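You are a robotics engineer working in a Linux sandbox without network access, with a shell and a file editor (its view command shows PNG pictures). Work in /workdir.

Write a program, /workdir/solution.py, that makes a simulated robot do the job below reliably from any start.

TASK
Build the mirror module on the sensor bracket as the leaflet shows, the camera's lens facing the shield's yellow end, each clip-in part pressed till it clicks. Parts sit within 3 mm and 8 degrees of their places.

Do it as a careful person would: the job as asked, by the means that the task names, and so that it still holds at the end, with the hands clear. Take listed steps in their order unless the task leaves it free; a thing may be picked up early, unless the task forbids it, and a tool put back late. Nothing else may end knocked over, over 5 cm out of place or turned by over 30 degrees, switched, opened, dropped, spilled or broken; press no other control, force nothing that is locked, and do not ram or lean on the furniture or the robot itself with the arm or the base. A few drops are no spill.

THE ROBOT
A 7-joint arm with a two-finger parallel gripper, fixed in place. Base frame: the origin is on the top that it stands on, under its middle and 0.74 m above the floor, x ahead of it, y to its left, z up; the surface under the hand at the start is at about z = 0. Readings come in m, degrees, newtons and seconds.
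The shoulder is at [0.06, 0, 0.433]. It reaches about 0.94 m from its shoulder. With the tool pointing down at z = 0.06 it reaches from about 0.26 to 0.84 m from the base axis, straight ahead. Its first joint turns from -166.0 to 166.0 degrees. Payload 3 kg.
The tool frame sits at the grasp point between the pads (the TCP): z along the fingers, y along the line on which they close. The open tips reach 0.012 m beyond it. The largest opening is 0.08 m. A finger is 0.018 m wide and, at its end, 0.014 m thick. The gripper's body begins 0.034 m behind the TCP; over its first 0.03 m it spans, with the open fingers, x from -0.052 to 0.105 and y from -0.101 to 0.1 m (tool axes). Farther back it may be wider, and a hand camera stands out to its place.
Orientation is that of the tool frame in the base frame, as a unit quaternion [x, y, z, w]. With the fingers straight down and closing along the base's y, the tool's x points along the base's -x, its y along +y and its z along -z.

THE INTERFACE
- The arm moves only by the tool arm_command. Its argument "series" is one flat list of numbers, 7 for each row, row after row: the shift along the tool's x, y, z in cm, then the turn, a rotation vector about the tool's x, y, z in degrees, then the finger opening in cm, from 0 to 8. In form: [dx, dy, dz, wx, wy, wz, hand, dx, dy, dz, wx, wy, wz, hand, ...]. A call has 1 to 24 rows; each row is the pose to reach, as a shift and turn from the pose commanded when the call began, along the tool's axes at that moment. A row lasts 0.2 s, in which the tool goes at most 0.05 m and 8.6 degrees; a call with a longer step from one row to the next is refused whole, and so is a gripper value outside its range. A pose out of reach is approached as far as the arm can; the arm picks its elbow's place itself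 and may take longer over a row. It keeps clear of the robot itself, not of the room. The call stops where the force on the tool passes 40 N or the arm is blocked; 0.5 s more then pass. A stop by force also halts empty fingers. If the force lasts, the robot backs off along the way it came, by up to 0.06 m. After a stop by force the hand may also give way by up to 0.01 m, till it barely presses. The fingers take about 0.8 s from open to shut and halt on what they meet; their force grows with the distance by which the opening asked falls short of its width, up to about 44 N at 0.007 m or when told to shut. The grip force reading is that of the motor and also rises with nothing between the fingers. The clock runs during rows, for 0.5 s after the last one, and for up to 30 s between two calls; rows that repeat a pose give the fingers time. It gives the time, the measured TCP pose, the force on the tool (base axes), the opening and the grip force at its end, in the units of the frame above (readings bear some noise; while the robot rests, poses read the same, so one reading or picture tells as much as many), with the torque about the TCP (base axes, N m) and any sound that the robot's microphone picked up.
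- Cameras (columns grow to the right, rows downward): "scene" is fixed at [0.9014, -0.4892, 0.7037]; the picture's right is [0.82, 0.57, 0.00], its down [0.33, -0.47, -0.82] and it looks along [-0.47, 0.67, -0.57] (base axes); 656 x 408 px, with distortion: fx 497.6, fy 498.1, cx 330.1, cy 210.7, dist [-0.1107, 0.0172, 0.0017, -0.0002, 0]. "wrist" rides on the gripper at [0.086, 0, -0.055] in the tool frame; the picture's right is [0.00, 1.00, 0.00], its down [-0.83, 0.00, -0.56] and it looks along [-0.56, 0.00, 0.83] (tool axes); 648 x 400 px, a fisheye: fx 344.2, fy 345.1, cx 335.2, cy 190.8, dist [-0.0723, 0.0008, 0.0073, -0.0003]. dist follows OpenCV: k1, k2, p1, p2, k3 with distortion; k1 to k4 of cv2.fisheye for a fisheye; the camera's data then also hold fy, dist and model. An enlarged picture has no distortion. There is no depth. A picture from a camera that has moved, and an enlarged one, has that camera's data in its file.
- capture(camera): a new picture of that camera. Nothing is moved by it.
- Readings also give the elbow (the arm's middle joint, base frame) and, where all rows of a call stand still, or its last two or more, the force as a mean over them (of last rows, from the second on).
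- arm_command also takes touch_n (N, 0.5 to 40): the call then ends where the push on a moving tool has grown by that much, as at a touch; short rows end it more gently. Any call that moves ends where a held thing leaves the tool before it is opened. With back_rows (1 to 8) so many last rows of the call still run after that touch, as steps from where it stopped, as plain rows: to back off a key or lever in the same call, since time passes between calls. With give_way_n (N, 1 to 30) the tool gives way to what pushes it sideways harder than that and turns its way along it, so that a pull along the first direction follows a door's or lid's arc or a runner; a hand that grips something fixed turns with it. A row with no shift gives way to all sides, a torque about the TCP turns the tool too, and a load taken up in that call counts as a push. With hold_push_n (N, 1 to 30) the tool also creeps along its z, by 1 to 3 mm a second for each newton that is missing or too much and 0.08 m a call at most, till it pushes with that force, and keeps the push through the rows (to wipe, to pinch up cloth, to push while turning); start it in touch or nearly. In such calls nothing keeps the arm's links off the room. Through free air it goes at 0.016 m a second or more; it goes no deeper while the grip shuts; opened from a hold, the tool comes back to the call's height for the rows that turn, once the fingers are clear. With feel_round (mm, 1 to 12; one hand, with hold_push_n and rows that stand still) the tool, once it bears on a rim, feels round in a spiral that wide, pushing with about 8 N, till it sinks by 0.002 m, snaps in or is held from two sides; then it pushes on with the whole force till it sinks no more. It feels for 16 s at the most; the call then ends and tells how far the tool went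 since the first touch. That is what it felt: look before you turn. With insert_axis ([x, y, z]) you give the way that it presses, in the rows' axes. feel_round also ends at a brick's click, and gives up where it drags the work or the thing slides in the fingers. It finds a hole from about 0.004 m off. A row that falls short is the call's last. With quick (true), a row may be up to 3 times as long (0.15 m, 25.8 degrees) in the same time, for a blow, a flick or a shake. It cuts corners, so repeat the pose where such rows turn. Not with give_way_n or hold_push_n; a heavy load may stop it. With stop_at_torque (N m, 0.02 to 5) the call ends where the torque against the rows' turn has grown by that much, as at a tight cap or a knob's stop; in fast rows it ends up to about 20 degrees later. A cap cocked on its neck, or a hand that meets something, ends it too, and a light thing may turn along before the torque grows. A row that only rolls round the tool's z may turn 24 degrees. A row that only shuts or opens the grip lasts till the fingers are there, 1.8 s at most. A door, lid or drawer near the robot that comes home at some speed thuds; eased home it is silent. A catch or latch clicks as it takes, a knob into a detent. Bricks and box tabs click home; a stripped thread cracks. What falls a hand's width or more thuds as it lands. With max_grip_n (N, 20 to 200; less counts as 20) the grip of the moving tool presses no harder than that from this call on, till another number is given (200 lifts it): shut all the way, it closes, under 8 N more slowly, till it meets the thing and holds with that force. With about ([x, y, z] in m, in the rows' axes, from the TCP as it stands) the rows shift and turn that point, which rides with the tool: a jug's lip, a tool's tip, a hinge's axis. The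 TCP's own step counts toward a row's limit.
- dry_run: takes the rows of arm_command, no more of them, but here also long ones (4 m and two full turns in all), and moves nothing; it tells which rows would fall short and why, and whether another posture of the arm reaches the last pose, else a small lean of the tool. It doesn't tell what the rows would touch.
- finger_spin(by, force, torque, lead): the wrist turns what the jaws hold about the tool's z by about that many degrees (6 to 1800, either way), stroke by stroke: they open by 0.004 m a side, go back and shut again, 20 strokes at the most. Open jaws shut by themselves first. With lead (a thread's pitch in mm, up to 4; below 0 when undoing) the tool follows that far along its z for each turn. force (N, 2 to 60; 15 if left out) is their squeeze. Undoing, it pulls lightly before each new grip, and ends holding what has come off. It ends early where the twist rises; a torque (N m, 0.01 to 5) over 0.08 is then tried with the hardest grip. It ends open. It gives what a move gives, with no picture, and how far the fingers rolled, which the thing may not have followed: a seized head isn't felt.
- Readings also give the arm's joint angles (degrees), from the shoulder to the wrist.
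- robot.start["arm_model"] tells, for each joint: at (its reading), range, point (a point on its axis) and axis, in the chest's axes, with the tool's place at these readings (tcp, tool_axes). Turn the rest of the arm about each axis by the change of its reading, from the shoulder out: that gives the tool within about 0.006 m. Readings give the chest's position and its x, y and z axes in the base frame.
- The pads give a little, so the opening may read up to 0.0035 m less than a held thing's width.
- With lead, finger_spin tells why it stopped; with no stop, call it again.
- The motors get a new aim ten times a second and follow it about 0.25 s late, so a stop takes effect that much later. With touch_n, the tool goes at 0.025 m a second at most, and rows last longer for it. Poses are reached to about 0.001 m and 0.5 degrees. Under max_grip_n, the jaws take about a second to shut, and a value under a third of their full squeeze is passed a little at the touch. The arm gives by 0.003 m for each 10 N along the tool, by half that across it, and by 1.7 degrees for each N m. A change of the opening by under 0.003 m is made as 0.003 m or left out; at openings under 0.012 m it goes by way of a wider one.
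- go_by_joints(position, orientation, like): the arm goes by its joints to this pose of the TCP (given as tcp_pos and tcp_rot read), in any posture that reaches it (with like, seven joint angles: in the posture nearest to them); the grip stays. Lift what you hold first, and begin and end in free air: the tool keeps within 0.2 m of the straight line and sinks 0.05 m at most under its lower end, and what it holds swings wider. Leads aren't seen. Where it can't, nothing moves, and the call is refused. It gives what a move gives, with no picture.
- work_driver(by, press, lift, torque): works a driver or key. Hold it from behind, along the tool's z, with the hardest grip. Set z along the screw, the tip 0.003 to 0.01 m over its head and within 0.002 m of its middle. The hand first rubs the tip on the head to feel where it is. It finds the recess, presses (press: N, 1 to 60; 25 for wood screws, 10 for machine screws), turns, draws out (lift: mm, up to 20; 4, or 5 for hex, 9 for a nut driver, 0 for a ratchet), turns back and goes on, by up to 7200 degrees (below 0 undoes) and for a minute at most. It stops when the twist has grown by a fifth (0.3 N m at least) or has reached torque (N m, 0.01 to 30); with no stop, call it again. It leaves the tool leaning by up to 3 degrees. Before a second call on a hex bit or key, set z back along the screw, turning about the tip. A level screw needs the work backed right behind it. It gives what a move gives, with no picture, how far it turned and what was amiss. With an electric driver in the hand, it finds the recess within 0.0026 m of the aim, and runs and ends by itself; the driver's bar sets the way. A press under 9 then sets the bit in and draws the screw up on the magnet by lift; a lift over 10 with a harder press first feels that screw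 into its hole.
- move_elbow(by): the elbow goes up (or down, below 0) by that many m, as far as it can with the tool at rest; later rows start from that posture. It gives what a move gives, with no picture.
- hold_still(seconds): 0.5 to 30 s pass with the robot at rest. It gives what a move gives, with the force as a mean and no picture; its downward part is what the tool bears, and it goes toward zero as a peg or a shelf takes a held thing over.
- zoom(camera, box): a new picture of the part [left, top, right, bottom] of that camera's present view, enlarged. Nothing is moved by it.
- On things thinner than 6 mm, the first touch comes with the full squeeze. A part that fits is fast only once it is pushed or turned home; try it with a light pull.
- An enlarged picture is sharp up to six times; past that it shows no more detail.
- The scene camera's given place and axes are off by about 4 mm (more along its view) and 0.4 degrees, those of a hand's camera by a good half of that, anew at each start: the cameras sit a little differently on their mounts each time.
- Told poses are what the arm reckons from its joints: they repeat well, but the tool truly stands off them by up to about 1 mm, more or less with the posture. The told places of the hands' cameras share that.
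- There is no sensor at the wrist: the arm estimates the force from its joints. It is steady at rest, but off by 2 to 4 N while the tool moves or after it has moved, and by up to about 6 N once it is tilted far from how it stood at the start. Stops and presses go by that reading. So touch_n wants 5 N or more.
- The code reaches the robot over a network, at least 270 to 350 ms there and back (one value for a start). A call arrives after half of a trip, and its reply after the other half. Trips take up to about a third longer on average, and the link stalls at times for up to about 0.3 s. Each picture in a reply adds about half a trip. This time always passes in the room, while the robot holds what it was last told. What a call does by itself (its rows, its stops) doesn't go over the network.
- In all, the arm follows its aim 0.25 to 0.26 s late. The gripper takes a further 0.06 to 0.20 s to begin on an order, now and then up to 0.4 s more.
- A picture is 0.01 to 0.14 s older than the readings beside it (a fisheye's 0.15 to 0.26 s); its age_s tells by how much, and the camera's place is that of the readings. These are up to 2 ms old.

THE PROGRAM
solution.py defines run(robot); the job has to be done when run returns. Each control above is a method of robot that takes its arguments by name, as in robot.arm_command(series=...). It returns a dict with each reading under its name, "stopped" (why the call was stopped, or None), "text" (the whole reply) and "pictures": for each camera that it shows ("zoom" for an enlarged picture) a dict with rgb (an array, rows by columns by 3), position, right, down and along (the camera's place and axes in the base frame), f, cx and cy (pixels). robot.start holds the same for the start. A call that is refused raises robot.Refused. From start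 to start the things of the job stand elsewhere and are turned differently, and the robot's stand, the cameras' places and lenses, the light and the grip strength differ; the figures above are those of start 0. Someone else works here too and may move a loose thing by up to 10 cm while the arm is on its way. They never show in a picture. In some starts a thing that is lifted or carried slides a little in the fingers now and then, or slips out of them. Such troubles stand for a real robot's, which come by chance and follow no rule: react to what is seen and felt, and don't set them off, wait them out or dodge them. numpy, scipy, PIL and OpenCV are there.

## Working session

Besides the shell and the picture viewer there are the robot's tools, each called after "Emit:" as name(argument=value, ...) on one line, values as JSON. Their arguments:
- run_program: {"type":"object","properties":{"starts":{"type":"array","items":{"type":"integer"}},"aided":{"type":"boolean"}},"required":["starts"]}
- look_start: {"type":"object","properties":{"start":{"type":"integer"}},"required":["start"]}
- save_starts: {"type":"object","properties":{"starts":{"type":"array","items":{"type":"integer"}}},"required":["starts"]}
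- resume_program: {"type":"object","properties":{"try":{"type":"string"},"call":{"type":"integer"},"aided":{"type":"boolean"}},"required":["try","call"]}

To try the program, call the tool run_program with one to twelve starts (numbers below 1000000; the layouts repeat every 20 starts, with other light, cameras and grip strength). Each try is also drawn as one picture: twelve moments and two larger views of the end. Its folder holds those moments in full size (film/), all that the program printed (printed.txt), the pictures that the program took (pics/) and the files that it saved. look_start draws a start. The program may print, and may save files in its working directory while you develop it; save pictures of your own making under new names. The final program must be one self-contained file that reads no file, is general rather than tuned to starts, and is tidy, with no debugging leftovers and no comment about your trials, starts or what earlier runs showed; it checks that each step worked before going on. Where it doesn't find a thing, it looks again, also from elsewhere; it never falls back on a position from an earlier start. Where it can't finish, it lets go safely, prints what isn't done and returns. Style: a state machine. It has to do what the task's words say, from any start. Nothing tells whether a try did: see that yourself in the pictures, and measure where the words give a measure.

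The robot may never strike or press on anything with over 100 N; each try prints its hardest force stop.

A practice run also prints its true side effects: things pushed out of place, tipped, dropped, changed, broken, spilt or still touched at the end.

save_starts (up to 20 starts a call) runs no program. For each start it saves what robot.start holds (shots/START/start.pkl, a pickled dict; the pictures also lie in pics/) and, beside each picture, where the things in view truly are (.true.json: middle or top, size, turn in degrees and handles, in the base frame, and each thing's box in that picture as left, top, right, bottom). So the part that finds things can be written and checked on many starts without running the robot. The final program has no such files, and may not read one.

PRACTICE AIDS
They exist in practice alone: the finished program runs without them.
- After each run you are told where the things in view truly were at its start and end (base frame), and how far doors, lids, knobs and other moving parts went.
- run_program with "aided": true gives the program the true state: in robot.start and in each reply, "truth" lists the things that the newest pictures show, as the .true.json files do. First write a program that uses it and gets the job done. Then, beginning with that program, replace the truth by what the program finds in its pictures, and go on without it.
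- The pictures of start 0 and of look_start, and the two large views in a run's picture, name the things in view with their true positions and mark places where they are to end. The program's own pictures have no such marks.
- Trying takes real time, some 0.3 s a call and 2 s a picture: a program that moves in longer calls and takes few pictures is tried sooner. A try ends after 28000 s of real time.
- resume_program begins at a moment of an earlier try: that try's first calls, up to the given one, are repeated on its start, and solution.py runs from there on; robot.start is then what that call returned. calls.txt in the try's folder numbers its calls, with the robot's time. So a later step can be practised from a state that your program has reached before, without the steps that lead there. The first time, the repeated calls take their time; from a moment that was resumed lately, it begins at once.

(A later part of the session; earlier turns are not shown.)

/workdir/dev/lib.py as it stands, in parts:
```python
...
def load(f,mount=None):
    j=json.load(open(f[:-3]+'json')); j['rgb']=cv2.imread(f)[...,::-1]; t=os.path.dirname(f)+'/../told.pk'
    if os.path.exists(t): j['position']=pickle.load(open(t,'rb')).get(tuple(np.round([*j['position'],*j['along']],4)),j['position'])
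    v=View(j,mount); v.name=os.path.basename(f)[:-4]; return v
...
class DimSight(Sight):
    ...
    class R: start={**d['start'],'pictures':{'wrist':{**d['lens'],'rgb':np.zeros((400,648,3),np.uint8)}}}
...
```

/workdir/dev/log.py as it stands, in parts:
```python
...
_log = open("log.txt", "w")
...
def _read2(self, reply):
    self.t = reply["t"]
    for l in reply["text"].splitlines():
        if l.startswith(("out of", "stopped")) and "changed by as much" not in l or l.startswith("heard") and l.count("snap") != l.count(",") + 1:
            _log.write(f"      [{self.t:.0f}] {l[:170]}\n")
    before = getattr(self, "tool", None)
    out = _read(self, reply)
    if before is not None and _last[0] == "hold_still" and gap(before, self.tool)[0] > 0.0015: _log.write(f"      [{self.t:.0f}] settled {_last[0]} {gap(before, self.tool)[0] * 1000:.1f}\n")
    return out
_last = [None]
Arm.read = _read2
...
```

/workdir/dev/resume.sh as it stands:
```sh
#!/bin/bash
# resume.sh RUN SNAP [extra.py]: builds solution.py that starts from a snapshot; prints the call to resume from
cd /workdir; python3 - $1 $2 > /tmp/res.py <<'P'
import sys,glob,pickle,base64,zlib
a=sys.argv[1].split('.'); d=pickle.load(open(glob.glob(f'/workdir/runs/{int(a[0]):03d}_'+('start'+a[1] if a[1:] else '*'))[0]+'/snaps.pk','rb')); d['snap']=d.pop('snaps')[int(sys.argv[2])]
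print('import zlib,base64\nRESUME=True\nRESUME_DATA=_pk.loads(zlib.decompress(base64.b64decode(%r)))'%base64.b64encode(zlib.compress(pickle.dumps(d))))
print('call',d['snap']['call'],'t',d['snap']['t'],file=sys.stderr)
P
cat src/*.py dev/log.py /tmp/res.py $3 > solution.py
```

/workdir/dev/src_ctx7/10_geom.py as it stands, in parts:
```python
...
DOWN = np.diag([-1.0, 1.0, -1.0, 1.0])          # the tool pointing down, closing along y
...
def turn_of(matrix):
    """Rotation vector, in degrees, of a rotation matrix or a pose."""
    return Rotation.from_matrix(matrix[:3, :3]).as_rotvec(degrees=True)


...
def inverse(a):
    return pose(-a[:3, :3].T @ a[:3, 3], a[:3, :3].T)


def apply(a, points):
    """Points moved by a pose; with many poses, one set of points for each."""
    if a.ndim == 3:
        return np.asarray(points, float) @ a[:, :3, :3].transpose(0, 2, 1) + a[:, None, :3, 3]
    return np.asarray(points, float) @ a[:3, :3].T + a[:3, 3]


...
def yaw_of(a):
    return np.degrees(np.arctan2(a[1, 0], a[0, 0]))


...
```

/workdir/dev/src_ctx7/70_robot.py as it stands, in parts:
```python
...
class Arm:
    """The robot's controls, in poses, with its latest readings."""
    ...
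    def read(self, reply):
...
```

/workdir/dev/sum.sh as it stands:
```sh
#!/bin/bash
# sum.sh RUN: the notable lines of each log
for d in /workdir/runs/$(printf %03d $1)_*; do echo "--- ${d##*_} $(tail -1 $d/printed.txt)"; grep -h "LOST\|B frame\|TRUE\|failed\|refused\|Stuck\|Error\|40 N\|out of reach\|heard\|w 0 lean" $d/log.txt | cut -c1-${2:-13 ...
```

Emit:
run_program(starts=[49,50,51,52,53,54,55,56,57,58,59])

```text
start 49: the program ran to its end; ended at 640 s after 313 calls; force stops 0; side effects: none; picture: runs/032_start49/film.png
truly, at the start (base frame, m): sensor lens middle [0.618, 0.268, 0.006], turned 50.0 degrees; glare shield middle [0.26, 0.305, 0.011], turned 84.0 degrees; lane camera middle [0.283, 0.211, 0.011], turned 25.0 degrees; light sensor middle [0.82, 0.262, 0.008], turned -7.0 degrees; humidity sensor middle [0.648, 0.133, 0.009], turned 89.0 degrees; sensor cover middle [0.167, 0.214, 0.018], turned -4.0 degrees; sensor cover middle [0.055, 0.361, 0.018], turned 79.0 degrees; mirror stem middle [0.776, 0.167, 0.012], turned 152.0 degrees; mirror head middle [0.783, 0.346, 0.013], turned -180.0 degrees; leaflet middle [0.462, 0.509, 0.133], turned -6.0 degrees
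truly, at the end (base frame, m): sensor cover middle [0.483, 0.3, 0.04], turned 0.0 degrees; sensor cover middle [0.397, 0.3, 0.04], turned 0.0 degrees; mirror stem middle [0.44, 0.203, 0.053], turned -180.0 degrees; mirror head middle [0.44, 0.203, 0.087], turned 0.0 degrees; leaflet middle [0.462, 0.509, 0.133], turned -6.0 degrees
The mirror module is built.
step 9

start 50: the program ran to its end; ended at 827 s after 405 calls; force stops 0; side effects: none; picture: runs/032_start50/film.png
truly, at the start (base frame, m): sensor lens middle [0.287, 0.308, 0.006], turned -138.0 degrees; glare shield middle [0.266, 0.198, 0.011], turned 15.0 degrees; lane camera middle [0.381, 0.059, 0.011], turned 123.0 degrees; light sensor middle [0.526, 0.065, 0.008], turned -86.0 degrees; humidity sensor middle [0.634, 0.378, 0.009], turned -49.0 degrees; sensor cover middle [0.244, 0.076, 0.018], turned 33.0 degrees; sensor cover middle [0.028, 0.32, 0.018], turned 14.0 degrees; mirror stem middle [0.876, 0.171, 0.012], turned 175.0 degrees; mirror head middle [0.706, 0.171, 0.013], turned -53.0 degrees
truly, at the end (base frame, m): sensor cover middle [0.397, 0.3, 0.04], turned -180.0 degrees; sensor cover middle [0.483, 0.3, 0.04], turned 0.0 degrees; mirror stem middle [0.44, 0.203, 0.053], turned -180.0 degrees; mirror head middle [0.44, 0.203, 0.087], turned 0.0 degrees; leaflet middle [0.552, 0.584, 0.133], turned 12.0 degrees
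The mirror module is built.
step 9

start 51: the program ran to its end; ended at 718 s after 351 calls; force stops 0; side effects: none; picture: runs/032_start51/film.png
truly, at the start (base frame, m): sensor lens middle [0.605, 0.143, 0.006], turned 42.0 degrees; glare shield middle [0.297, 0.07, 0.011], turned 16.0 degrees; lane camera middle [0.367, 0.105, 0.011], turned 104.0 degrees; light sensor middle [0.442, 0.074, 0.008], turned 116.0 degrees; humidity sensor middle [0.691, -0.005, 0.009], turned -77.0 degrees; sensor cover middle [0.244, 0.26, 0.018], turned 149.0 degrees; sensor cover middle [0.066, 0.28, 0.018], turned -67.0 degrees; mirror stem middle [0.597, 0.245, 0.012], turned 18.0 degrees; mirror head middle [0.813, 0.357, 0.013], turned 72.0 degrees; leaflet middle [0.453, 0.539, 0.133], turned -11.0 degrees
truly, at the end (base frame, m): sensor cover middle [0.483, 0.3, 0.04], turned 180.0 degrees; sensor cover middle [0.397, 0.3, 0.04], turned 0.0 degrees; mirror stem middle [0.44, 0.203, 0.053], turned 0.0 degrees; mirror head middle [0.44, 0.203, 0.087], turned 180.0 degrees; leaflet middle [0.453, 0.539, 0.133], turned -11.0 degrees
The mirror module is built.
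step 9

start 52: the program ran to its end; ended at 607 s after 302 calls; force stops 0; side effects: none; picture: runs/032_start52/film.png
truly, at the start (base frame, m): sensor lens middle [0.102, -0.518, 0.006], turned 125.0 degrees; glare shield middle [0.294, -0.271, 0.011], turned 69.0 degrees; lane camera middle [0.189, -0.304, 0.011], turned -114.0 degrees; light sensor middle [0.037, -0.528, 0.008], turned -98.0 degrees; humidity sensor middle [0.086, -0.631, 0.009], turned -166.0 degrees; sensor cover middle [0.187, -0.181, 0.018], turned 28.0 degrees; sensor cover middle [0.066, -0.318, 0.018], turned -22.0 degrees; mirror stem middle [0.216, -0.718, 0.012], turned -116.0 degrees; mirror head middle [0.363, -0.606, 0.013], turned 3.0 degrees
truly, at the end (base frame, m): sensor cover middle [0.3, -0.397, 0.04], turned 90.0 degrees; sensor cover middle [0.3, -0.483, 0.04], turned 90.0 degrees; mirror stem middle [0.203, -0.44, 0.053], turned 90.0 degrees; mirror head middle [0.203, -0.44, 0.087], turned -90.0 degrees; leaflet middle [0.513, -0.335, 0.133], turned -86.0 degrees
The mirror module is built.
step 9

start 53: the program ran to its end; ended at 814 s after 407 calls; force stops 0; side effects: none; picture: runs/032_start53/film.png
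truly, at the start (base frame, m): sensor lens middle [0.296, -0.019, 0.006], turned 170.0 degrees; glare shield middle [0.548, 0.359, 0.011], turned -113.0 degrees; lane camera middle [0.607, 0.275, 0.011], turned 115.0 degrees; light sensor middle [0.167, 0.1, 0.008], turned -151.0 degrees; humidity sensor middle [0.42, 0.012, 0.009], turned 78.0 degrees; sensor cover middle [0.693, 0.315, 0.018], turned -140.0 degrees; sensor cover middle [0.785, 0.398, 0.018], turned -10.0 degrees; mirror stem middle [0.324, 0.076, 0.012], turned 48.0 degrees; mirror head middle [0.364, -0.159, 0.013], turned 170.0 degrees; leaflet middle [0.762, 0.007, 0.133], turned -124.0 degrees
truly, at the end (base frame, m): sensor cover middle [0.568, 0.144, 0.04], turned -135.0 degrees; sensor cover middle [0.507, 0.083, 0.04], turned 45.0 degrees; mirror stem middle [0.469, 0.182, 0.053], turned -135.0 degrees; mirror head middle [0.469, 0.182, 0.087], turned -135.0 degrees; leaflet middle [0.762, 0.007, 0.133], turned -124.0 degrees
The mirror module is built.
step 9

start 54: the program ran to its end; ended at 728 s after 351 calls; force stops 0; side effects: none; picture: runs/032_start54/film.png
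truly, at the start (base frame, m): sensor lens middle [0.146, -0.471, 0.006], turned 10.0 degrees; glare shield middle [0.336, -0.26, 0.011], turned -146.0 degrees; lane camera middle [0.045, -0.304, 0.011], turned -13.0 degrees; light sensor middle [0.081, -0.475, 0.008], turned -136.0 degrees; humidity sensor middle [0.137, -0.596, 0.009], turned -93.0 degrees; sensor cover middle [0.215, -0.235, 0.018], turned -105.0 degrees; sensor cover middle [0.385, -0.041, 0.018], turned 150.0 degrees; mirror stem middle [0.362, -0.609, 0.012], turned 178.0 degrees; mirror head middle [0.32, -0.769, 0.013], turned -99.0 degrees
truly, at the end (base frame, m): sensor cover middle [0.3, -0.483, 0.04], turned -90.0 degrees; sensor cover middle [0.3, -0.397, 0.04], turned 90.0 degrees; mirror head middle [0.203, -0.44, 0.087], turned 90.0 degrees; leaflet middle [0.542, -0.558, 0.133], turned -84.0 degrees
The mirror module is built.
step 9

start 55: the program ran to its end; ended at 771 s after 365 calls; force stops 0; side effects: none; picture: runs/032_start55/film.png
truly, at the start (base frame, m): sensor lens middle [0.025, -0.393, 0.006], turned 136.0 degrees; glare shield middle [0.645, -0.342, 0.011], turned -11.0 degrees; lane camera middle [0.612, -0.158, 0.011], turned -166.0 degrees; light sensor middle [0.282, -0.069, 0.008], turned -87.0 degrees; humidity sensor middle [0.295, -0.009, 0.009], turned 107.0 degrees; sensor cover middle [0.699, -0.211, 0.018], turned -4.0 degrees; sensor cover middle [0.838, -0.279, 0.018], turned 170.0 degrees; mirror head middle [0.21, -0.295, 0.013], turned -38.0 degrees
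truly, at the end (base frame, m): sensor cover middle [0.503, -0.3, 0.04], turned 0.0 degrees; sensor cover middle [0.417, -0.3, 0.04], turned 180.0 degrees; mirror head middle [0.46, -0.203, 0.087], turned 0.0 degrees; leaflet middle [0.436, -0.523, 0.133], turned -180.0 degrees
The mirror module is built.
step 9

start 56: the program ran to its end; ended at 939 s after 445 calls; force stops 0; side effects: none; picture: runs/032_start56/film.png
truly, at the start (base frame, m): sensor lens middle [0.078, -0.428, 0.006], turned -49.0 degrees; glare shield middle [0.371, 0.227, 0.011], turned 62.0 degrees; lane camera middle [0.259, 0.132, 0.011], turned 69.0 degrees; light sensor middle [0.061, -0.336, 0.008], turned -164.0 degrees; humidity sensor middle [0.391, -0.2, 0.009], turned 97.0 degrees; sensor cover middle [0.19, 0.219, 0.018], turned -89.0 degrees; sensor cover middle [0.256, 0.341, 0.018], turned -33.0 degrees; mirror stem middle [0.338, -0.299, 0.012], turned -32.0 degrees; mirror head middle [0.393, -0.423, 0.013], turned 8.0 degrees; cotton glove carton middle [0.33, -0.62, 0.038], turned -85.0 degrees; bracket pad carton middle [0.58, -0.62, 0.045], turned -93.0 degrees
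truly, at the end (base frame, m): sensor cover middle [0.3, 0.003, 0.04], turned -90.0 degrees; sensor cover middle [0.3, -0.083, 0.04], turned -90.0 degrees; mirror stem middle [0.203, -0.04, 0.053], turned 90.0 degrees; mirror head middle [0.203, -0.04, 0.087], turned -90.0 degrees; leaflet middle [0.545, 0.024, 0.133], turned -98.0 degrees
The mirror module is built.
step 9

start 57: the program ran to its end; ended at 637 s after 304 calls; force stops 0; side effects: none; picture: runs/032_start57/film.png
truly, at the start (base frame, m): sensor lens middle [0.504, 0.024, 0.006], turned 8.0 degrees; glare shield middle [0.396, 0.229, 0.011], turned -83.0 degrees; lane camera middle [0.65, 0.447, 0.011], turned -126.0 degrees; light sensor middle [0.339, 0.142, 0.008], turned -127.0 degrees; humidity sensor middle [0.424, 0.141, 0.009], turned -134.0 degrees; sensor cover middle [0.474, 0.377, 0.018], turned 32.0 degrees; sensor cover middle [0.758, 0.485, 0.018], turned -150.0 degrees; mirror stem middle [0.208, 0.107, 0.012], turned -76.0 degrees; mirror head middle [0.34, -0.083, 0.013], turned -125.0 degrees
truly, at the end (base frame, m): sensor cover middle [0.639, 0.214, 0.04], turned 45.0 degrees; sensor cover middle [0.578, 0.153, 0.04], turned -135.0 degrees; mirror head middle [0.539, 0.252, 0.087], turned -135.0 degrees; leaflet middle [0.889, 0.096, 0.133], turned -148.0 degrees
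The mirror module is built.
step 9

start 58: the program ran to its end; ended at 607 s after 302 calls; force stops 0; side effects: none; picture: runs/032_start58/film.png
truly, at the start (base frame, m): sensor lens middle [0.418, -0.323, 0.006], turned 100.0 degrees; glare shield middle [0.282, -0.078, 0.011], turned 103.0 degrees; lane camera middle [0.236, 0.202, 0.011], turned -89.0 degrees; light sensor middle [0.651, -0.236, 0.008], turned -140.0 degrees; humidity sensor middle [0.708, -0.415, 0.009], turned 60.0 degrees; sensor cover middle [0.318, -0.243, 0.018], turned -125.0 degrees; sensor cover middle [0.266, 0.062, 0.018], turned -163.0 degrees; mirror stem middle [0.718, -0.18, 0.012], turned 24.0 degrees; mirror head middle [0.819, -0.34, 0.013], turned 96.0 degrees; leaflet middle [0.638, 0.123, 0.133], turned -50.0 degrees; primer swab carton middle [0.311, 0.509, 0.055], turned -43.0 degrees
truly, at the end (base frame, m): sensor cover middle [0.554, -0.129, 0.04], turned 135.0 degrees; sensor cover middle [0.493, -0.069, 0.04], turned -45.0 degrees; mirror stem middle [0.454, -0.168, 0.053], turned 135.0 degrees; mirror head middle [0.454, -0.168, 0.087], turned 135.0 degrees; leaflet middle [0.638, 0.123, 0.133], turned -50.0 degrees
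The mirror module is built.
step 9

start 59: the program ran to its end; ended at 550 s after 269 calls; force stops 0; side effects: none; picture: runs/032_start59/film.png
truly, at the start (base frame, m): sensor lens middle [0.625, 0.297, 0.006], turned -127.0 degrees; glare shield middle [0.382, 0.115, 0.011], turned -54.0 degrees; lane camera middle [0.482, 0.091, 0.011], turned -74.0 degrees; light sensor middle [0.873, 0.129, 0.008], turned 42.0 degrees; humidity sensor middle [0.631, 0.362, 0.009], turned -108.0 degrees; sensor cover middle [0.232, 0.171, 0.018], turned -38.0 degrees; sensor cover middle [0.136, 0.327, 0.018], turned -108.0 degrees; mirror stem middle [0.706, 0.142, 0.012], turned -144.0 degrees; mirror head middle [0.779, 0.253, 0.013], turned 12.0 degrees; leaflet middle [0.368, 0.564, 0.133], turned 14.0 degrees
truly, at the end (base frame, m): sensor cover middle [0.397, 0.3, 0.04], turned 0.0 degrees; sensor cover middle [0.483, 0.3, 0.04], turned 180.0 degrees; mirror head middle [0.44, 0.203, 0.087], turned 0.0 degrees; leaflet middle [0.368, 0.564, 0.133], turned 14.0 degrees
The mirror module is built.
step 9
```

```bash
cd /workdir; dev/sum.sh 32 150; grep -h "NO ROUTE\|replan\|carton " runs/032_*/log.txt | cut -c1-100; cat dev/x4.py; cat dev/t14.py
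```

```text
--- start49 step 9
 373 == sensor cover: cost 1.5 w 0 lean 32 > 32 seat False tilt 0 > 0
--- start50 step 9
 102   in B frame [-0.04 -0.01  0.12] from 0.223 to 0.070 call 50
 102   LOST at [0.4  0.26 0.12] the held thing left the tool; the commanded pose is now the measured one
 217   in B frame [-0.17 -0.07  0.09] from 0.070 to 0.192 call 108
 217   LOST at [0.27 0.2  0.09] stopped in row 6: the held thing left the tool; the commanded pose is now the measured one
 490 == sensor cover: cost 0.6 w 0 lean 16 > 16 seat False tilt 0 > 0
 636   in B frame [ 0.16 -0.21  0.09] from 0.085 to 0.070 call 310
 636   LOST at [0.6  0.06 0.09] None
--- start51 step 9
 326   in B frame [-0.3   0.04  0.09] from 0.070 to 0.557 call 163
 326   LOST at [0.14 0.31 0.09] stopped in row 6: the held thing left the tool; the commanded pose is now the measured one
--- start52 step 9
      [571] heard: pop
--- start53 step 9
--- start54 step 9
 265   in B frame [0.04 0.05 0.11] from 0.199 to 0.070 call 125
 265   LOST at [ 0.32 -0.48  0.11] the held thing left the tool; the commanded pose is now the measured one
 620   in B frame [0.24 0.   0.11] from 0.135 to 0.249 call 296
 620   LOST at [ 0.28 -0.68  0.11] the held thing left the tool; the commanded pose is now the measured one
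--- start55 step 9
 103   in B frame [-0.15 -0.12  0.09] from 0.070 to 0.168 call 50
 103   LOST at [ 0.61 -0.15  0.09] stopped in row 5: the held thing left the tool; the commanded pose is now the measured one
 203   grasp failed None (np.float64(0.0007193895765465863), np.float64(0.31736782135065256))
 456 == sensor cover: cost 0.6 w 0 lean 24 > 24 seat False tilt 0 > 0
 577 == mirror stem: cost 2.1 w 0 lean 46 > 46 seat False tilt 93 > 93
--- start56 step 9
      [178] heard: thud
 178   in B frame [ 0.54 -0.18  0.27] from 0.528 to 0.532 call 82
 178   LOST at [ 0.1  -0.58  0.27] the held thing left the tool; the commanded pose is now the measured one
 269   grasp failed None (np.float64(0.0004738089000969487), np.float64(0.33108977056347777))
 588   in B frame [0.27 0.07 0.09] from 0.076 to 0.119 call 285
 588   LOST at [ 0.34 -0.31  0.09] the held thing left the tool; the commanded pose is now the measured one
 690   in B frame [0.27 0.19 0.13] from 0.116 to 0.097 call 331
 690   LOST at [ 0.47 -0.31  0.13] the held thing left the tool; the commanded pose is now the measured one
--- start57 step 9
 358 == sensor cover: cost 1.4 w 0 lean 32 > 32 seat False tilt 0 > 0
      [629] heard: pop
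--- start58 step 9
      [600] heard: pop
--- start59 step 9
 102    NO ROUTE snap 1
 706   replan (np.float64(5.776383945842476), np.False_)
 265    NO ROUTE snap 7
 529   replan (np.float64(4.023062699879463), np.False_)
 620    NO ROUTE snap 25
 572   carton 0.85 [-0.12 -0.33] [0.18 0.12 0.07]
 178    NO ROUTE snap 3
 441   replan (np.float64(1.1012360728518957), np.True_)
 588    NO ROUTE snap 23
 690    NO ROUTE snap 29


# experiment: parts are let fall once on their first carry; the job has to recover by itself
_rng = np.random.default_rng()
_dropped, _carry = set(), Job.carry
def _carry2(self):
    arm = self.arm
    if self.step in _dropped or self.step not in DROP or self.move.pick is None:
        return _carry(self)
    _dropped.add(self.step)
    far = _rng.uniform(*DROP_WHERE)
    begin = arm.tool[:3, 3].copy()
    self.travel(self.move.put.joints)
    if not self.holds():
        return self.lost
    end = arm.tool[:3, 3].copy()
    way = unit((end - begin) * [1, 1, 0])
    spot = end - way * min(far, np.linalg.norm((end - begin)[:2]))
    spot[2] = max(end[2], _rng.uniform(0.11, 0.16))
    arm.line(raised(arm.tool, spot[2] - end[2]))
    start = pose(spot - 0.06 * way, arm.tool[:3, :3] @ turn([0, _rng.uniform(-12, 12), 0]))
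    arm.line(start)
    arm.opening = 0.08
    arm.line(pose(0.08 * way) @ start, 0.02)
    self.say(f"  FORCED drop {far:.2f}")
    return self.lost
Job.carry = _carry2
exec(open('/workdir/dev/lib.py').read())
import time
L=pickle.load(open('/workdir/dev/layouts.pk','rb'))
KINDS={k.name:k for k,_,_ in LEAFLET_STEPS}
def true_pose(t):
    k=KINDS[t['name']]; T=pose([*t['centre'][:2],0])@about_z(t['yaw'])
    return T@k.rests[1 if t['tilt']>80 else 0]
class FakeBench:
    def __init__(s,B): s.B=B
    def from_cartons(s,p): return np.full(len(p),1.)
    def bare_spots(s,r): return apply(s.B,[[x,y,0] for x in np.arange(-.55+r,.55-r,.02) for y in np.arange(-.35+r,.2,.02)])
def world(s):
    B,th=L[s]; d=pickle.load(open(f'/workdir/shots/{s}/start.pkl','rb'))
    parts=[]; room=Room(parts); room.bracket=B; room.bench=FakeBench(B); room.leaflet=B@pose((0,.3,0)); room.floor=1.5*MM
    for t in th:
        if t['name']=='leaflet': room.leaflet=pose([*t['centre'][:2],0])@about_z(t['yaw'])
        elif t['name'] in KINDS: p=Part(KINDS[t['name']]); p.where=true_pose(t); parts.append(p)
    return d,room
def lean(T): return np.degrees(np.arccos(np.clip(-T[2,2],-1,1)))*np.sign(T[2,0]+1e-6)
if __name__=='__main__':
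  for s in map(int,sys.argv[1:]):
    d,room=world(s); P=Planner(Kinematics(d),room); txt=f'{s}: '; t0=time.time()
    for kind,at,z in LEAFLET_STEPS:
        c=[p for p in room.parts if p.kind is kind and not p.seated]
        if not c: txt+=kind.name+' ? | '; continue
        p=c[0]; seat=room.bracket@pose((at[0]*MM,at[1]*MM,z*MM)); txt+=kind.name.split()[1][:4]
        for _ in range(6):
            t=time.time(); m=P.next_move(p,seat)
            if m is None:
                m=P.drag_move(p)
                if m is None: txt+=' FAIL'; break
                txt+=f" DRAG({m.cost:.1f} lean {lean(m.pick.tool):.0f} {(m.put.where-m.pick.where)[:2,3]*1000} {time.time()-t:.0f}s)"; p.where=m.put.where; continue
            G=inverse(m.pick.where)@m.pick.tool
            if m.cost>1.5: txt+=f" [{m.cost:.1f} {lean(m.pick.tool):.0f}>{lean(m.put.tool):.0f} w{m.width*1000:.0f} o{np.linalg.norm(apply(G,[0,0,PAD])[:2])*1000:.0f} {time.time()-t:.0f}s]"
            p.where=m.put.where
            if m.put.seat: break
        p.where=seat; p.seated=True; txt+=' | '
    print(txt,f'{time.time()-t0:.0f}s',flush=True)
```

```bash
cd /workdir; for s in 52 57 58; do echo "--- $s"; grep -n -B22 -A12 "heard: pop" runs/032_start$s/log.txt | cut -c1-140; done; grep -l "pop" runs/*/log.txt
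```

```text
--- 52
147- 510   over [-0.37  0.23 12.89] [0.32 0.04 0.07]
148- 513   press [-0.17  0.43  0.89] [ 0.5 -0.8  0.7] 0
149- 515   press [-0.07  0.03  0.69] [-0.1  0.7  8.3] 0
150- 517   press [ 0.03 -0.07  0.59] [-0.7  3.2 14.1] 0
151- 519   press [-0.07 -0.07  0.39] [ 0.   3.6 18.6] 0
152- 521   press [ 0.23  0.13 -0.21] [-0.1  6.1 23.9] 1
153- 527   seat 0.72 [-0.3   0.05  0.47] [-0.02 -0.16  0.02]
154- 527   check 0.68 [0.07 0.   0.03] [0.25 0.02 0.07]
155- 527 -- snap 18 call 263
156- 527 == mirror head: cost 2.0 w 56 lean 18 > 18 seat True tilt 0 > 0
157- 533   look [0.74, 0.74, 0.09, 0.74, 0.07] 0.74
158- 533     moved [ 0.53 -0.24  0.73] 0.0
159- 542   grasp off [ 0.66 -0.34 -0.43] width 55.8
160- 552   in hand 0.65 [-0.68  0.05  0.58] [-0.08 -0.16 -0.36] snap 19
161- 552   seat 0.96 [0.31 0.16 0.13] [-0.01 -0.02  0.02]
162- 558   over [ 0.34  0.25 10.75] [0.57 0.02 0.03]
163- 559   press [-0.46 -0.05  7.85] [-0.6  2.1  1.6] 0
164- 561   press [-0.46 -0.15  6.75] [-0.5  3.6  7.6] 0
165- 563   press [-0.36 -0.15  6.05] [-2.2  3.8 12.5] 0
166- 565   press [-0.26  0.05  4.85] [-0.4  3.3 14.7] 0
167- 567   press [-0.26 -0.05  4.35] [-0.7  4.5 17.7] 0
168- 569   press [-0.16  0.25  0.45] [ 0.   2.6 13.5] 1
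169:      [571] heard: pop
170- 576   seat 0.89 [0.22 0.12 0.27] [0.05 0.01 0.05]
171- 576   check 0.68 [-0.01  0.2   1.46] [-0.18 -0.08 -0.01]
172- 591   press [-0.05 -0.56  1.37] [0.3 0.5 0.5] 0
173- 593   press [ 0.35 -1.26  1.07] [-0.2  1.7  7.5] 0
174- 595   press [ 0.35 -1.16  0.87] [-0.3  1.9 12.7] 0
175- 597   press [ 0.35 -0.66  0.07] [-1.6  3.1 18.3] 1
176- 604   seat 0.81 [-0.21 -0.2   0.26] [-0.04  0.04  0.03]
177- 604   check 0.79 [0.01 0.1  0.24] [ 0.24 -0.02  0.04]
--- 57
158- 568   press [ 0.14 -0.05  1.34] [-1.4  0.7 -0.1] 0
159- 570   press [ 0.24 -0.05  1.14] [-5.3 -1.3  9.7] 0
160- 572   press [ 0.14 -0.05  1.14] [-4.  -2.2 13.5] 0
161- 574   press [ 0.24 -0.05  1.04] [-5.6 -3.2 18.2] 0
162- 576   press [ 0.04 -0.05  0.24] [-8.2 -2.6 20.4] 1
163- 582   seat 0.81 [ 0.11  0.28 -0.12] [-0.1  -0.12  0.04]
164- 582   check 0.70 [-0.07  0.05  0.12] [-0.15 -0.02  0.03]
165- 582 -- snap 21 call 277
166- 582 == mirror head: cost 0.7 w 56 lean 6 > 6 seat True tilt 0 > 0
167- 588   look [0.8, 0.8, 0.04, 0.8, 0.04] 0.80
168- 588     moved [ 0.15 -0.39  0.39] 0.0
169- 597   grasp off [0.53 0.59 0.23] width 56.0
170- 608   in hand 0.66 [-0.09 -0.4  -0.35] [0.03 0.   0.02] snap 22
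171- 608   seat 0.97 [ 0.16 -0.08  0.26] [ 0.02 -0.08 -0.01]
172- 613   over [-0.26  0.13  9.69] [-0.12 -0.01  0.01]
173- 615   press [-0.56 -0.07  7.59] [0.4 0.6 2.8] 0
174- 617   press [-0.26 -0.27  6.59] [-0.7 -0.8  6.3] 0
175- 619   press [-0.16 -0.27  6.09] [-2.7 -1.8 10.8] 0
176- 621   press [-0.16 -0.07  4.89] [-4.3 -2.6 13.3] 0
177- 623   press [-0.16 -0.17  4.29] [-5.4 -3.  16.6] 0
178- 625   press [-0.16 -0.17  3.99] [-4.4 -2.1 19.1] 0
179- 627   press [-0.46 -0.17  0.09] [-1.  -0.7 14.5] 1
180:      [629] heard: pop
181- 634   seat 0.97 [0.31 0.01 0.22] [ 0.04 -0.11  0.01]
182- 634   check 0.76 [-0.39  0.05  0.32] [ 0.19  0.1  -0.01]
--- 58
155- 522   check 0.66 [ 0.22  0.27 -0.32] [0.11 0.04 0.24]
156- 522 -- snap 18 call 260
157- 522 == mirror head: cost 6.9 w 56 lean 24 > 24 seat False tilt 0 > 0
158- 532   look [0.86, 0.86, 0.01, 0.86, 0.01] 0.86
159- 532     moved [-0.1  -1.19  0.36] 0.0
160- 541   grasp off [ 0.06  0.2  -0.2 ] width 55.6
161- 550   in hand 0.83 [ 0.16  0.18 -0.14] [ 0.   -0.46  0.1 ] snap 19
162- 555   set down [-0.05  0.63  0.75] [-2.   0.1 -1.7]
163- 558 -- snap 20 call 277
164- 558 == mirror head: cost 0.2 w 56 lean 0 > 0 seat True tilt 0 > 0
165- 562   look [0.69, 0.69, 0.08, 0.69, 0.08] 0.70
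166- 562     moved [0.34 1.29 0.36] 0.2
167- 571   grasp off [ 0.42  0.09 -0.04] width 55.8
168- 581   in hand 0.57 [-0.02  0.24 -0.13] [ 0.52 -0.14 -0.22] snap 21
169- 581   seat 0.94 [-0.24  0.01  0.19] [ 0.09  0.02 -0.05]
170- 586   over [ 0.15  0.27 10.35] [-0.11  0.04 -0.53]
171- 588   press [-0.05 -0.53  7.25] [-0.1  0.5  2.1] 0
172- 590   press [ 0.15 -0.43  6.15] [-3.4  0.   8.4] 0
173- 592   press [ 0.15 -0.43  5.75] [-4.2  0.2 11.5] 0
174- 594   press [ 0.05 -0.33  4.65] [-2.7  1.6 13.8] 0
175- 596   press [-0.05 -0.23  3.55] [-4.2 -0.2 19.3] 0
176- 598   press [-0.05 -0.33  0.15] [-3.7 -1.7 14.1] 1
177:      [600] heard: pop
178- 604   seat 0.96 [-0.07 -0.19  0.08] [ 0.14 -0.06 -0.02]
179- 604   check 0.68 [-0.14 -0.06  0.5 ] [-0.67  0.12 -0.04]
runs/016_start12/log.txt
runs/016_start6/log.txt
runs/018_start11/log.txt
runs/021_start7/log.txt
runs/032_start52/log.txt
runs/032_start57/log.txt
runs/032_start58/log.txt
```

```bash
cd /workdir; sed -i 's/ or l.startswith("heard") and l.count("snap") != l.count(",") + 1:/ or l.startswith("heard") and (LOUD or l.count("snap") != l.count(",") + 1):/; s/^_last = \[None\]/_last = [None]; LOUD = False/' dev/log.py; cat > /tmp/x.py <<'E'
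LOUD = True
_rows = Arm.rows
def _rows2(self, steps, **o):
    ok = _rows(self, steps, **o)
    _log.write(f"        rows {np.asarray(steps)[-1] * [10,10,10,1,1,1]} -> {self.tool[:3,3]*1000} {turn_of(self.tool@inverse(DOWN))} F {self.force} T {np.array(_rep[0]['torque'])} w {self.width*1000:.1f} clicks {self.clicks}\n")
    return ok
Arm.rows = _rows2
_rep=[None]; _read3=Arm.read
def _read4(self, r): _rep[0]=r; return _read3(self, r)
Arm.read=_read4
E
dev/resume.sh 32.57 21 /tmp/x.py; for f in runs/03[12]_*/log.txt; do echo -n "${f:5:11}: "; awk '/== mirror head/{s=""} /press/{gsub(/[\[\]]/," "); s=s" "$5"@"$8} END{print s}' $f; done
```

```text
031_start40:  8.81@-1.3 6.31@4.5 5.51@10.5 4.51@12.1 3.91@16.2 0.11@12.2
031_start41:  8.09@0.8 6.79@5.3 5.89@11.3 4.99@12.5 4.39@15.4 0.39@12.5
031_start42:  7.02@2.8 6.12@8.4 5.12@12.9 4.02@16.9 1.22@11.5
031_start43:  7.31@1.3 6.11@8.3 5.71@12.3 4.41@15. 3.71@18.9 0.31@14.
031_start44:  8.48@-0.6 6.38@7.1 5.98@11.2 4.98@13.3 3.88@18.3 0.98@12.2
031_start45:  8.57@0.1 6.77@6.4 5.97@10.8 4.87@14.6 4.37@18.1 3.87@20.4 0.27@15.9
031_start46:  7.38@0.8 5.78@9.2 5.48@13.1 4.38@14.9 1.38@11.6
031_start47:  6.96@1. 6.16@8.7 5.86@11.3 4.36@14.7 3.56@19.2 0.16@14.2
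031_start48:  8.46@1.5 6.66@5.8 5.96@10.4 5.56@14. 4.66@15.7 3.56@20.2 0.26@15.2
031_start49:  1.46@0.2 1.16@10.8 0.26@14.9 2.64@0.7 2.14@9.8 1.04@13. 4.13@-0.9 3.93@10. 0.33@6.2 -0.13@2.4 1.75@0.7 1.55@9. 1.45@14.4 0.65@16.1 1.78@2.9 1.58@10.3 1.48@14.9 0.38@18.7 1.82@0.4 1.52@10.1 1.42@14.2 0.42@17.3
032_start49:  7.78@2.1 6.58@8.4 5.68@13.4 4.98@13.1 4.18@16.9 0.18@14.8
032_start50:  7.5@1.9 6.5@6.9 5.9@11.8 4.9@13.2 4.4@16.7 0.4@12.1
032_start51:  7.25@1. 6.05@8.1 5.75@10.5 4.55@13.4 3.95@18.1 0.25@14.
032_start52:  7.85@1.6 6.75@7.6 6.05@12.5 4.85@14.7 4.35@17.7 0.45@13.5 1.37@0.5 1.07@7.5 0.87@12.7 0.07@18.3
032_start53:  8.52@0.4 6.82@5.5 6.32@10.4 5.12@13.9 4.22@17.1 3.72@20.5 0.32@18.1
032_start54:  9.01@-0.1 6.91@4.9 6.31@9.3 5.31@11.6 4.11@15.3 3.71@19. 0.41@15.2
032_start55:  7.56@1. 6.26@7.6 5.96@12.4 4.66@16. 4.36@19.1 0.36@14.3
032_start56:  5.67@0.9 5.27@5.6 5.17@-0.9 3.77@10. 2.87@15.1 -0.43@8.9
032_start57:  7.59@2.8 6.59@6.3 6.09@10.8 4.89@13.3 4.29@16.6 3.99@19.1 0.09@14.5
032_start58:  7.25@2.1 6.15@8.4 5.75@11.5 4.65@13.8 3.55@19.3 0.15@14.1
032_start59:  6.83@2. 5.63@8.1 5.13@13.3 4.33@14.8 3.43@18.7 -0.47@15.call 277 t 582.0
```

Emit:
resume_program(try="032_start57", call=277)

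```text
start 57: the program ran to its end; ended at 636 s after 27 calls; force stops 0; side effects: none; picture: runs/033_start57/film.png
truly, at the start (base frame, m): sensor lens middle [0.504, 0.024, 0.006], turned 8.0 degrees; glare shield middle [0.396, 0.229, 0.011], turned -83.0 degrees; lane camera middle [0.65, 0.447, 0.011], turned -126.0 degrees; light sensor middle [0.339, 0.142, 0.008], turned -127.0 degrees; humidity sensor middle [0.424, 0.141, 0.009], turned -134.0 degrees; sensor cover middle [0.474, 0.377, 0.018], turned 32.0 degrees; sensor cover middle [0.758, 0.485, 0.018], turned -150.0 degrees; mirror stem middle [0.208, 0.107, 0.012], turned -76.0 degrees; mirror head middle [0.34, -0.083, 0.013], turned -125.0 degrees
truly, at the end (base frame, m): sensor cover middle [0.639, 0.214, 0.04], turned 45.0 degrees; sensor cover middle [0.578, 0.153, 0.04], turned -135.0 degrees; mirror head middle [0.539, 0.252, 0.088], turned -135.0 degrees; leaflet middle [0.889, 0.096, 0.133], turned -148.0 degrees
The mirror module is built.
step 9
```

```bash
cd /workdir; cat runs/033_start57/log.txt | cut -c1-200 | tail -42
```

```text
 582 -- snap 0 call 277
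 582 == mirror head: cost 0.7 w 56 lean 6 > 6 seat True tilt 0 > 0
        rows [0. 0. 0. 0. 0. 0.] -> [537.3 251.4 124.2] [ -0.15  -0.44 134.97] F [ 1.4 -0.3 -1.9] T [-0.04  0.    0.05] w 65.5 clicks 0
 588   look [0.82, 0.82, 0.03, 0.82, 0.04] 0.82
 588     moved [-0.23 -0.39  0.34] 0.0
        rows [ 0.59 -0.44 -0.27 -0.06 -0.1   0.02] -> [344.6 -76.1  88.6] [-2.98  5.6  54.82] F [2.4 0.1 0.4] T [0.18 0.14 0.05] w 65.5 clicks 0
        rows [ 0.46 -0.36 69.73 -0.06 -0.1   0.02] -> [340.1 -83.6  19.9] [-2.86  5.24 54.78] F [1.4 0.8 0.3] T [0.05 0.07 0.14] w 65.5 clicks 0
        rows [0. 0. 0. 0. 0. 0.] -> [340.  -83.6  19.8] [-2.74  5.24 54.78] F [ 1.9  0.2 -1.2] T [0.   0.13 0.1 ] w 56.0 clicks 0
 597   grasp off [ 0.95 -0.12 -0.38] width 56.0
        rows [ -1.33   0.1  -69.61  -0.02   0.31  -0.03] -> [345.2 -76.3  88.5] [-2.98  5.6  54.77] F [ 0.4  0.7 -2.1] T [-0.06 -0.1  -0.01] w 55.7 clicks 0
        rows [-4.64 -0.04 45.58 -0.06 -0.11 -0.09] -> [539.5 252.5 117.1] [-2.47  5.77 45.07] F [ 1.6  0.5 -0.5] T [0.01 0.17 0.08] w 55.7 clicks 0
 607   in hand 0.66 [-0.62 -0.41  0.09] [ 0.05  0.21 -0.04] snap 1
 607   seat 0.95 [0.11 0.07 0.27] [ 0.02 -0.08 -0.01]
        rows [-0.75  0.11 10.67 -0.06 -0.4  -0.04] -> [539.5 252.2 106.3] [-2.35  5.41 45.08] F [ 1.6  0.3 -0.6] T [-0.05  0.22  0.1 ] w 55.7 clicks 0
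        rows [-0.06  0.31  2.4  -0.09 -0.04 -0.05] -> [539.  252.  103.6] [-1.88  5.41 45.55] F [ 2.4  0.7 -1.6] T [-0.12  0.1   0.05] w 55.7 clicks 0
 612   over [-0.16 -0.29 10.19] [0.35 0.15 0.41]
        rows [-1.3   0.03 10.11  0.31  0.14  0.44] -> [539.  252.  100.7] [-2.35  5.3  45.08] F [ 1.3  0.1 -0.1] T [-0.07  0.2  -0.01] w 55.7 clicks 0
 614   press [-0.16 -0.29  7.29] [-1.1 -0.6  1.5] 0
        rows [-0.22  0.04  3.44  0.    0.    0.  ] -> [539.  251.8  99.5] [-2.35  5.41 45.08] F [-0.4 -1.4  6.1] T [-0.06  0.3  -0.07] w 55.7 clicks 0
 616   press [-0.16 -0.49  6.09] [-2.8 -2.1  7.7] 0
        rows [0.13 0.05 2.12 0.   0.   0.  ] -> [539.  251.8  99.2] [-2.35  5.41 45.08] F [-1.5 -2.1  8.6] T [-0.07  0.32 -0.08] w 55.7 clicks 0
 618   press [-0.16 -0.49  5.79] [-3.9 -2.8 10.2] 0
        rows [0.26 0.08 2.14 0.   0.   0.  ] -> [539.1 251.9  98.5] [-2.24  5.18 45.08] F [-0.9 -2.  10.4] T [0.12 0.29 0.01] w 55.7 clicks 0
 620   press [-0.06 -0.39  5.09] [-3.3 -2.7 12. ] 0
        rows [0.22 0.05 2.13 0.   0.   0.  ] -> [539.  252.1  97.7] [-2.35  5.3  45.08] F [-2.8 -2.8 14.3] T [ 0.03  0.35 -0.03] w 55.7 clicks 0
 622   press [-0.16 -0.19  4.29] [-5.2 -3.5 15.9] 0
        rows [0.41 0.13 2.15 0.   0.   0.  ] -> [538.9 252.1  97.4] [-2.23  5.06 45.04] F [-2.1 -1.7 16.5] T [ 0.07  0.35 -0.04] w 55.7 clicks 0
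 624   press [-0.26 -0.19  3.99] [-4.5 -2.4 18.1] 0
      [626] heard: snap
        rows [0.29 0.15 2.14 0.   0.   0.  ] -> [538.9 252.   93.5] [-2.35  5.06 45.04] F [-0.4 -2.4 15. ] T [0.01 0.08 0.21] w 55.7 clicks 1
 626   press [-0.26 -0.29  0.09] [-2.8 -3.1 16.6] 1
      [628] heard: pop
        rows [ 0.83 -0.04 -4.32  0.    0.    0.  ] -> [538.4 251.7  93.6] [-2.23  4.94 45.04] F [3.  1.2 4.7] T [0.12 0.07 0.22] w 55.7 clicks 0
      [630] heard: snap
        rows [0. 0. 0. 0. 0. 0.] -> [538.6 251.7  93.3] [-2.23  4.94 45.04] F [2.  0.7 0.4] T [0.   0.05 0.18] w 61.8 clicks 1
        rows [  6.44  -0.2  -69.7    0.     0.     0.  ] -> [537.3 250.6 160.4] [-2.24  5.3  45.08] F [ 1.3 -0.1 -0.8] T [-0.02  0.04  0.06] w 61.8 clicks 1
 633   seat 0.97 [ 0.12 -0.31  0.13] [ 0.03 -0.12  0.05]
 633   check 0.78 [-0.34 -0.05  1.3 ] [ 0.21 -0.29 -0.1 ]
        rows [  7.81  -0.05 -79.62   0.     0.     0.  ] -> [537.  250.6 240.5] [-2.24  5.3  45.08] F [ 2.3  0.1 -0.2] T [0.09 0.15 0.18] w 61.8 clicks 0
```

```bash
cd /workdir; cat > dev/t34.py <<'E'
exec(open('/workdir/dev/lib.py').read())
L=pickle.load(open('/workdir/dev/layouts.pk','rb'))
import collections
P=collections.defaultdict(list)
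for s in range(20):
    B,th=L[s]; R=inverse(B)
    print(s,(R[:2,3]*1000).round(),round(yaw_of(R)), end=' | ')
    for t in th:
        p=apply(R,t['centre'])
        if 'carton' in t['name']: print(t['name'][:6],(p[:2]*1000).round(),t['size'],end=' ')
        else: P[t['name']].append((*p[:2]*1000, np.hypot(*t['centre'][:2])*1000))
    print()
for k,v in P.items():
    v=np.array(v); print(k,len(v),v.min(0).round(),v.max(0).round())
    if k in('mirror stem','sensor cover','mirror head','light sensor'): print('   ',' '.join(f"({a:.0f},{b:.0f})" for a,b,c in v))
E
python3 dev/t34.py
```

```text
0 [-440. -270.] 1 | 
1 [-433. -260.] 45 | 
2 [-341. -273.] 45 | 
3 [-441. -273.] 0 | 
4 [-438. -278.] 45 | 
5 [-439. -278.] 0 | 
6 [-449. -268.] 0 | 
7 [-429. -267.] 0 | 
8 [-445. -275.] 0 | 
9 [-446. -267.] 1 | 
10 [-436. -269.] 0 | 
11 [-439. -269.] 0 | 
12 [-442. -285.] 90 | 
13 [ 461. -267.] 135 | 
14 [-442. -276.] 90 | 
15 [ 456. -272.] -180 | bracke [573. 308.] [0.16, 0.19, 0.09] 
16 [ -39. -277.] 90 | 
17 [ 568. -270.] 135 | 
18 [-449. -280.] 45 | 
19 [-441. -269.] 0 | 
sensor lens 20 [-148. -269.  297.] [477. 120. 860.]
glare shield 20 [-265. -241.  254.] [127.  95. 730.]
lane camera 20 [-426. -248.  291.] [ 41.  38. 789.]
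light sensor 20 [ -65. -262.  195.] [432. 129. 882.]
    (181,-26) (318,-88) (220,98) (-65,-182) (201,-180) (268,-195) (188,-262) (144,-38) (144,129) (371,4) (91,-205) (3,-194) (86,-245) (272,-221) (33,-194) (174,-205) (297,-216) (228,-131) (177,17) (432,-145)
humidity sensor 20 [  34. -273.  295.] [431. 210. 878.]
sensor cover 40 [-420. -225.  225.] [-34. 175. 900.]
    (-245,19) (-420,110) (-223,-5) (-408,14) (-193,-103) (-373,75) (-253,-20) (-312,142) (-225,-131) (-360,-43) (-207,-56) (-387,134) (-285,-27) (-290,175) (-156,-217) (-361,54) (-240,-79) (-234,105) (-281,-51) (-395,94) (-191,-193) (-407,51) (-195,-9) (-373,11) (-262,-97) (-124,-217) (-253,-3) (-377,2) (-207,-61) (-402,109) (-244,-64) (-383,3) (-258,-86) (-379,-20) (-34,-201) (-311,-77) (-52,-225) (-306,-47) (-208,-99) (-303,57)
mirror stem 20 [ 100. -248.  173.] [497. 125. 893.]
    (100,-117) (184,67) (213,-2) (117,-223) (394,-248) (160,125) (187,-41) (214,-125) (299,-126) (328,-92) (441,-100) (158,-23) (275,-65) (177,-93) (167,87) (497,-104) (261,61) (345,-199) (184,104) (265,-131)
mirror head 20 [ 162. -185.  350.] [386. 116. 888.]
    (232,85) (375,-185) (363,-128) (284,80) (327,68) (222,-10) (382,18) (294,-9) (315,29) (334,87) (271,-99) (374,89) (162,81) (314,102) (327,45) (245,22) (385,116) (386,29) (369,63) (339,-21)
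leaflet 11 [-110.  230.  546.] [118. 328. 804.]
```

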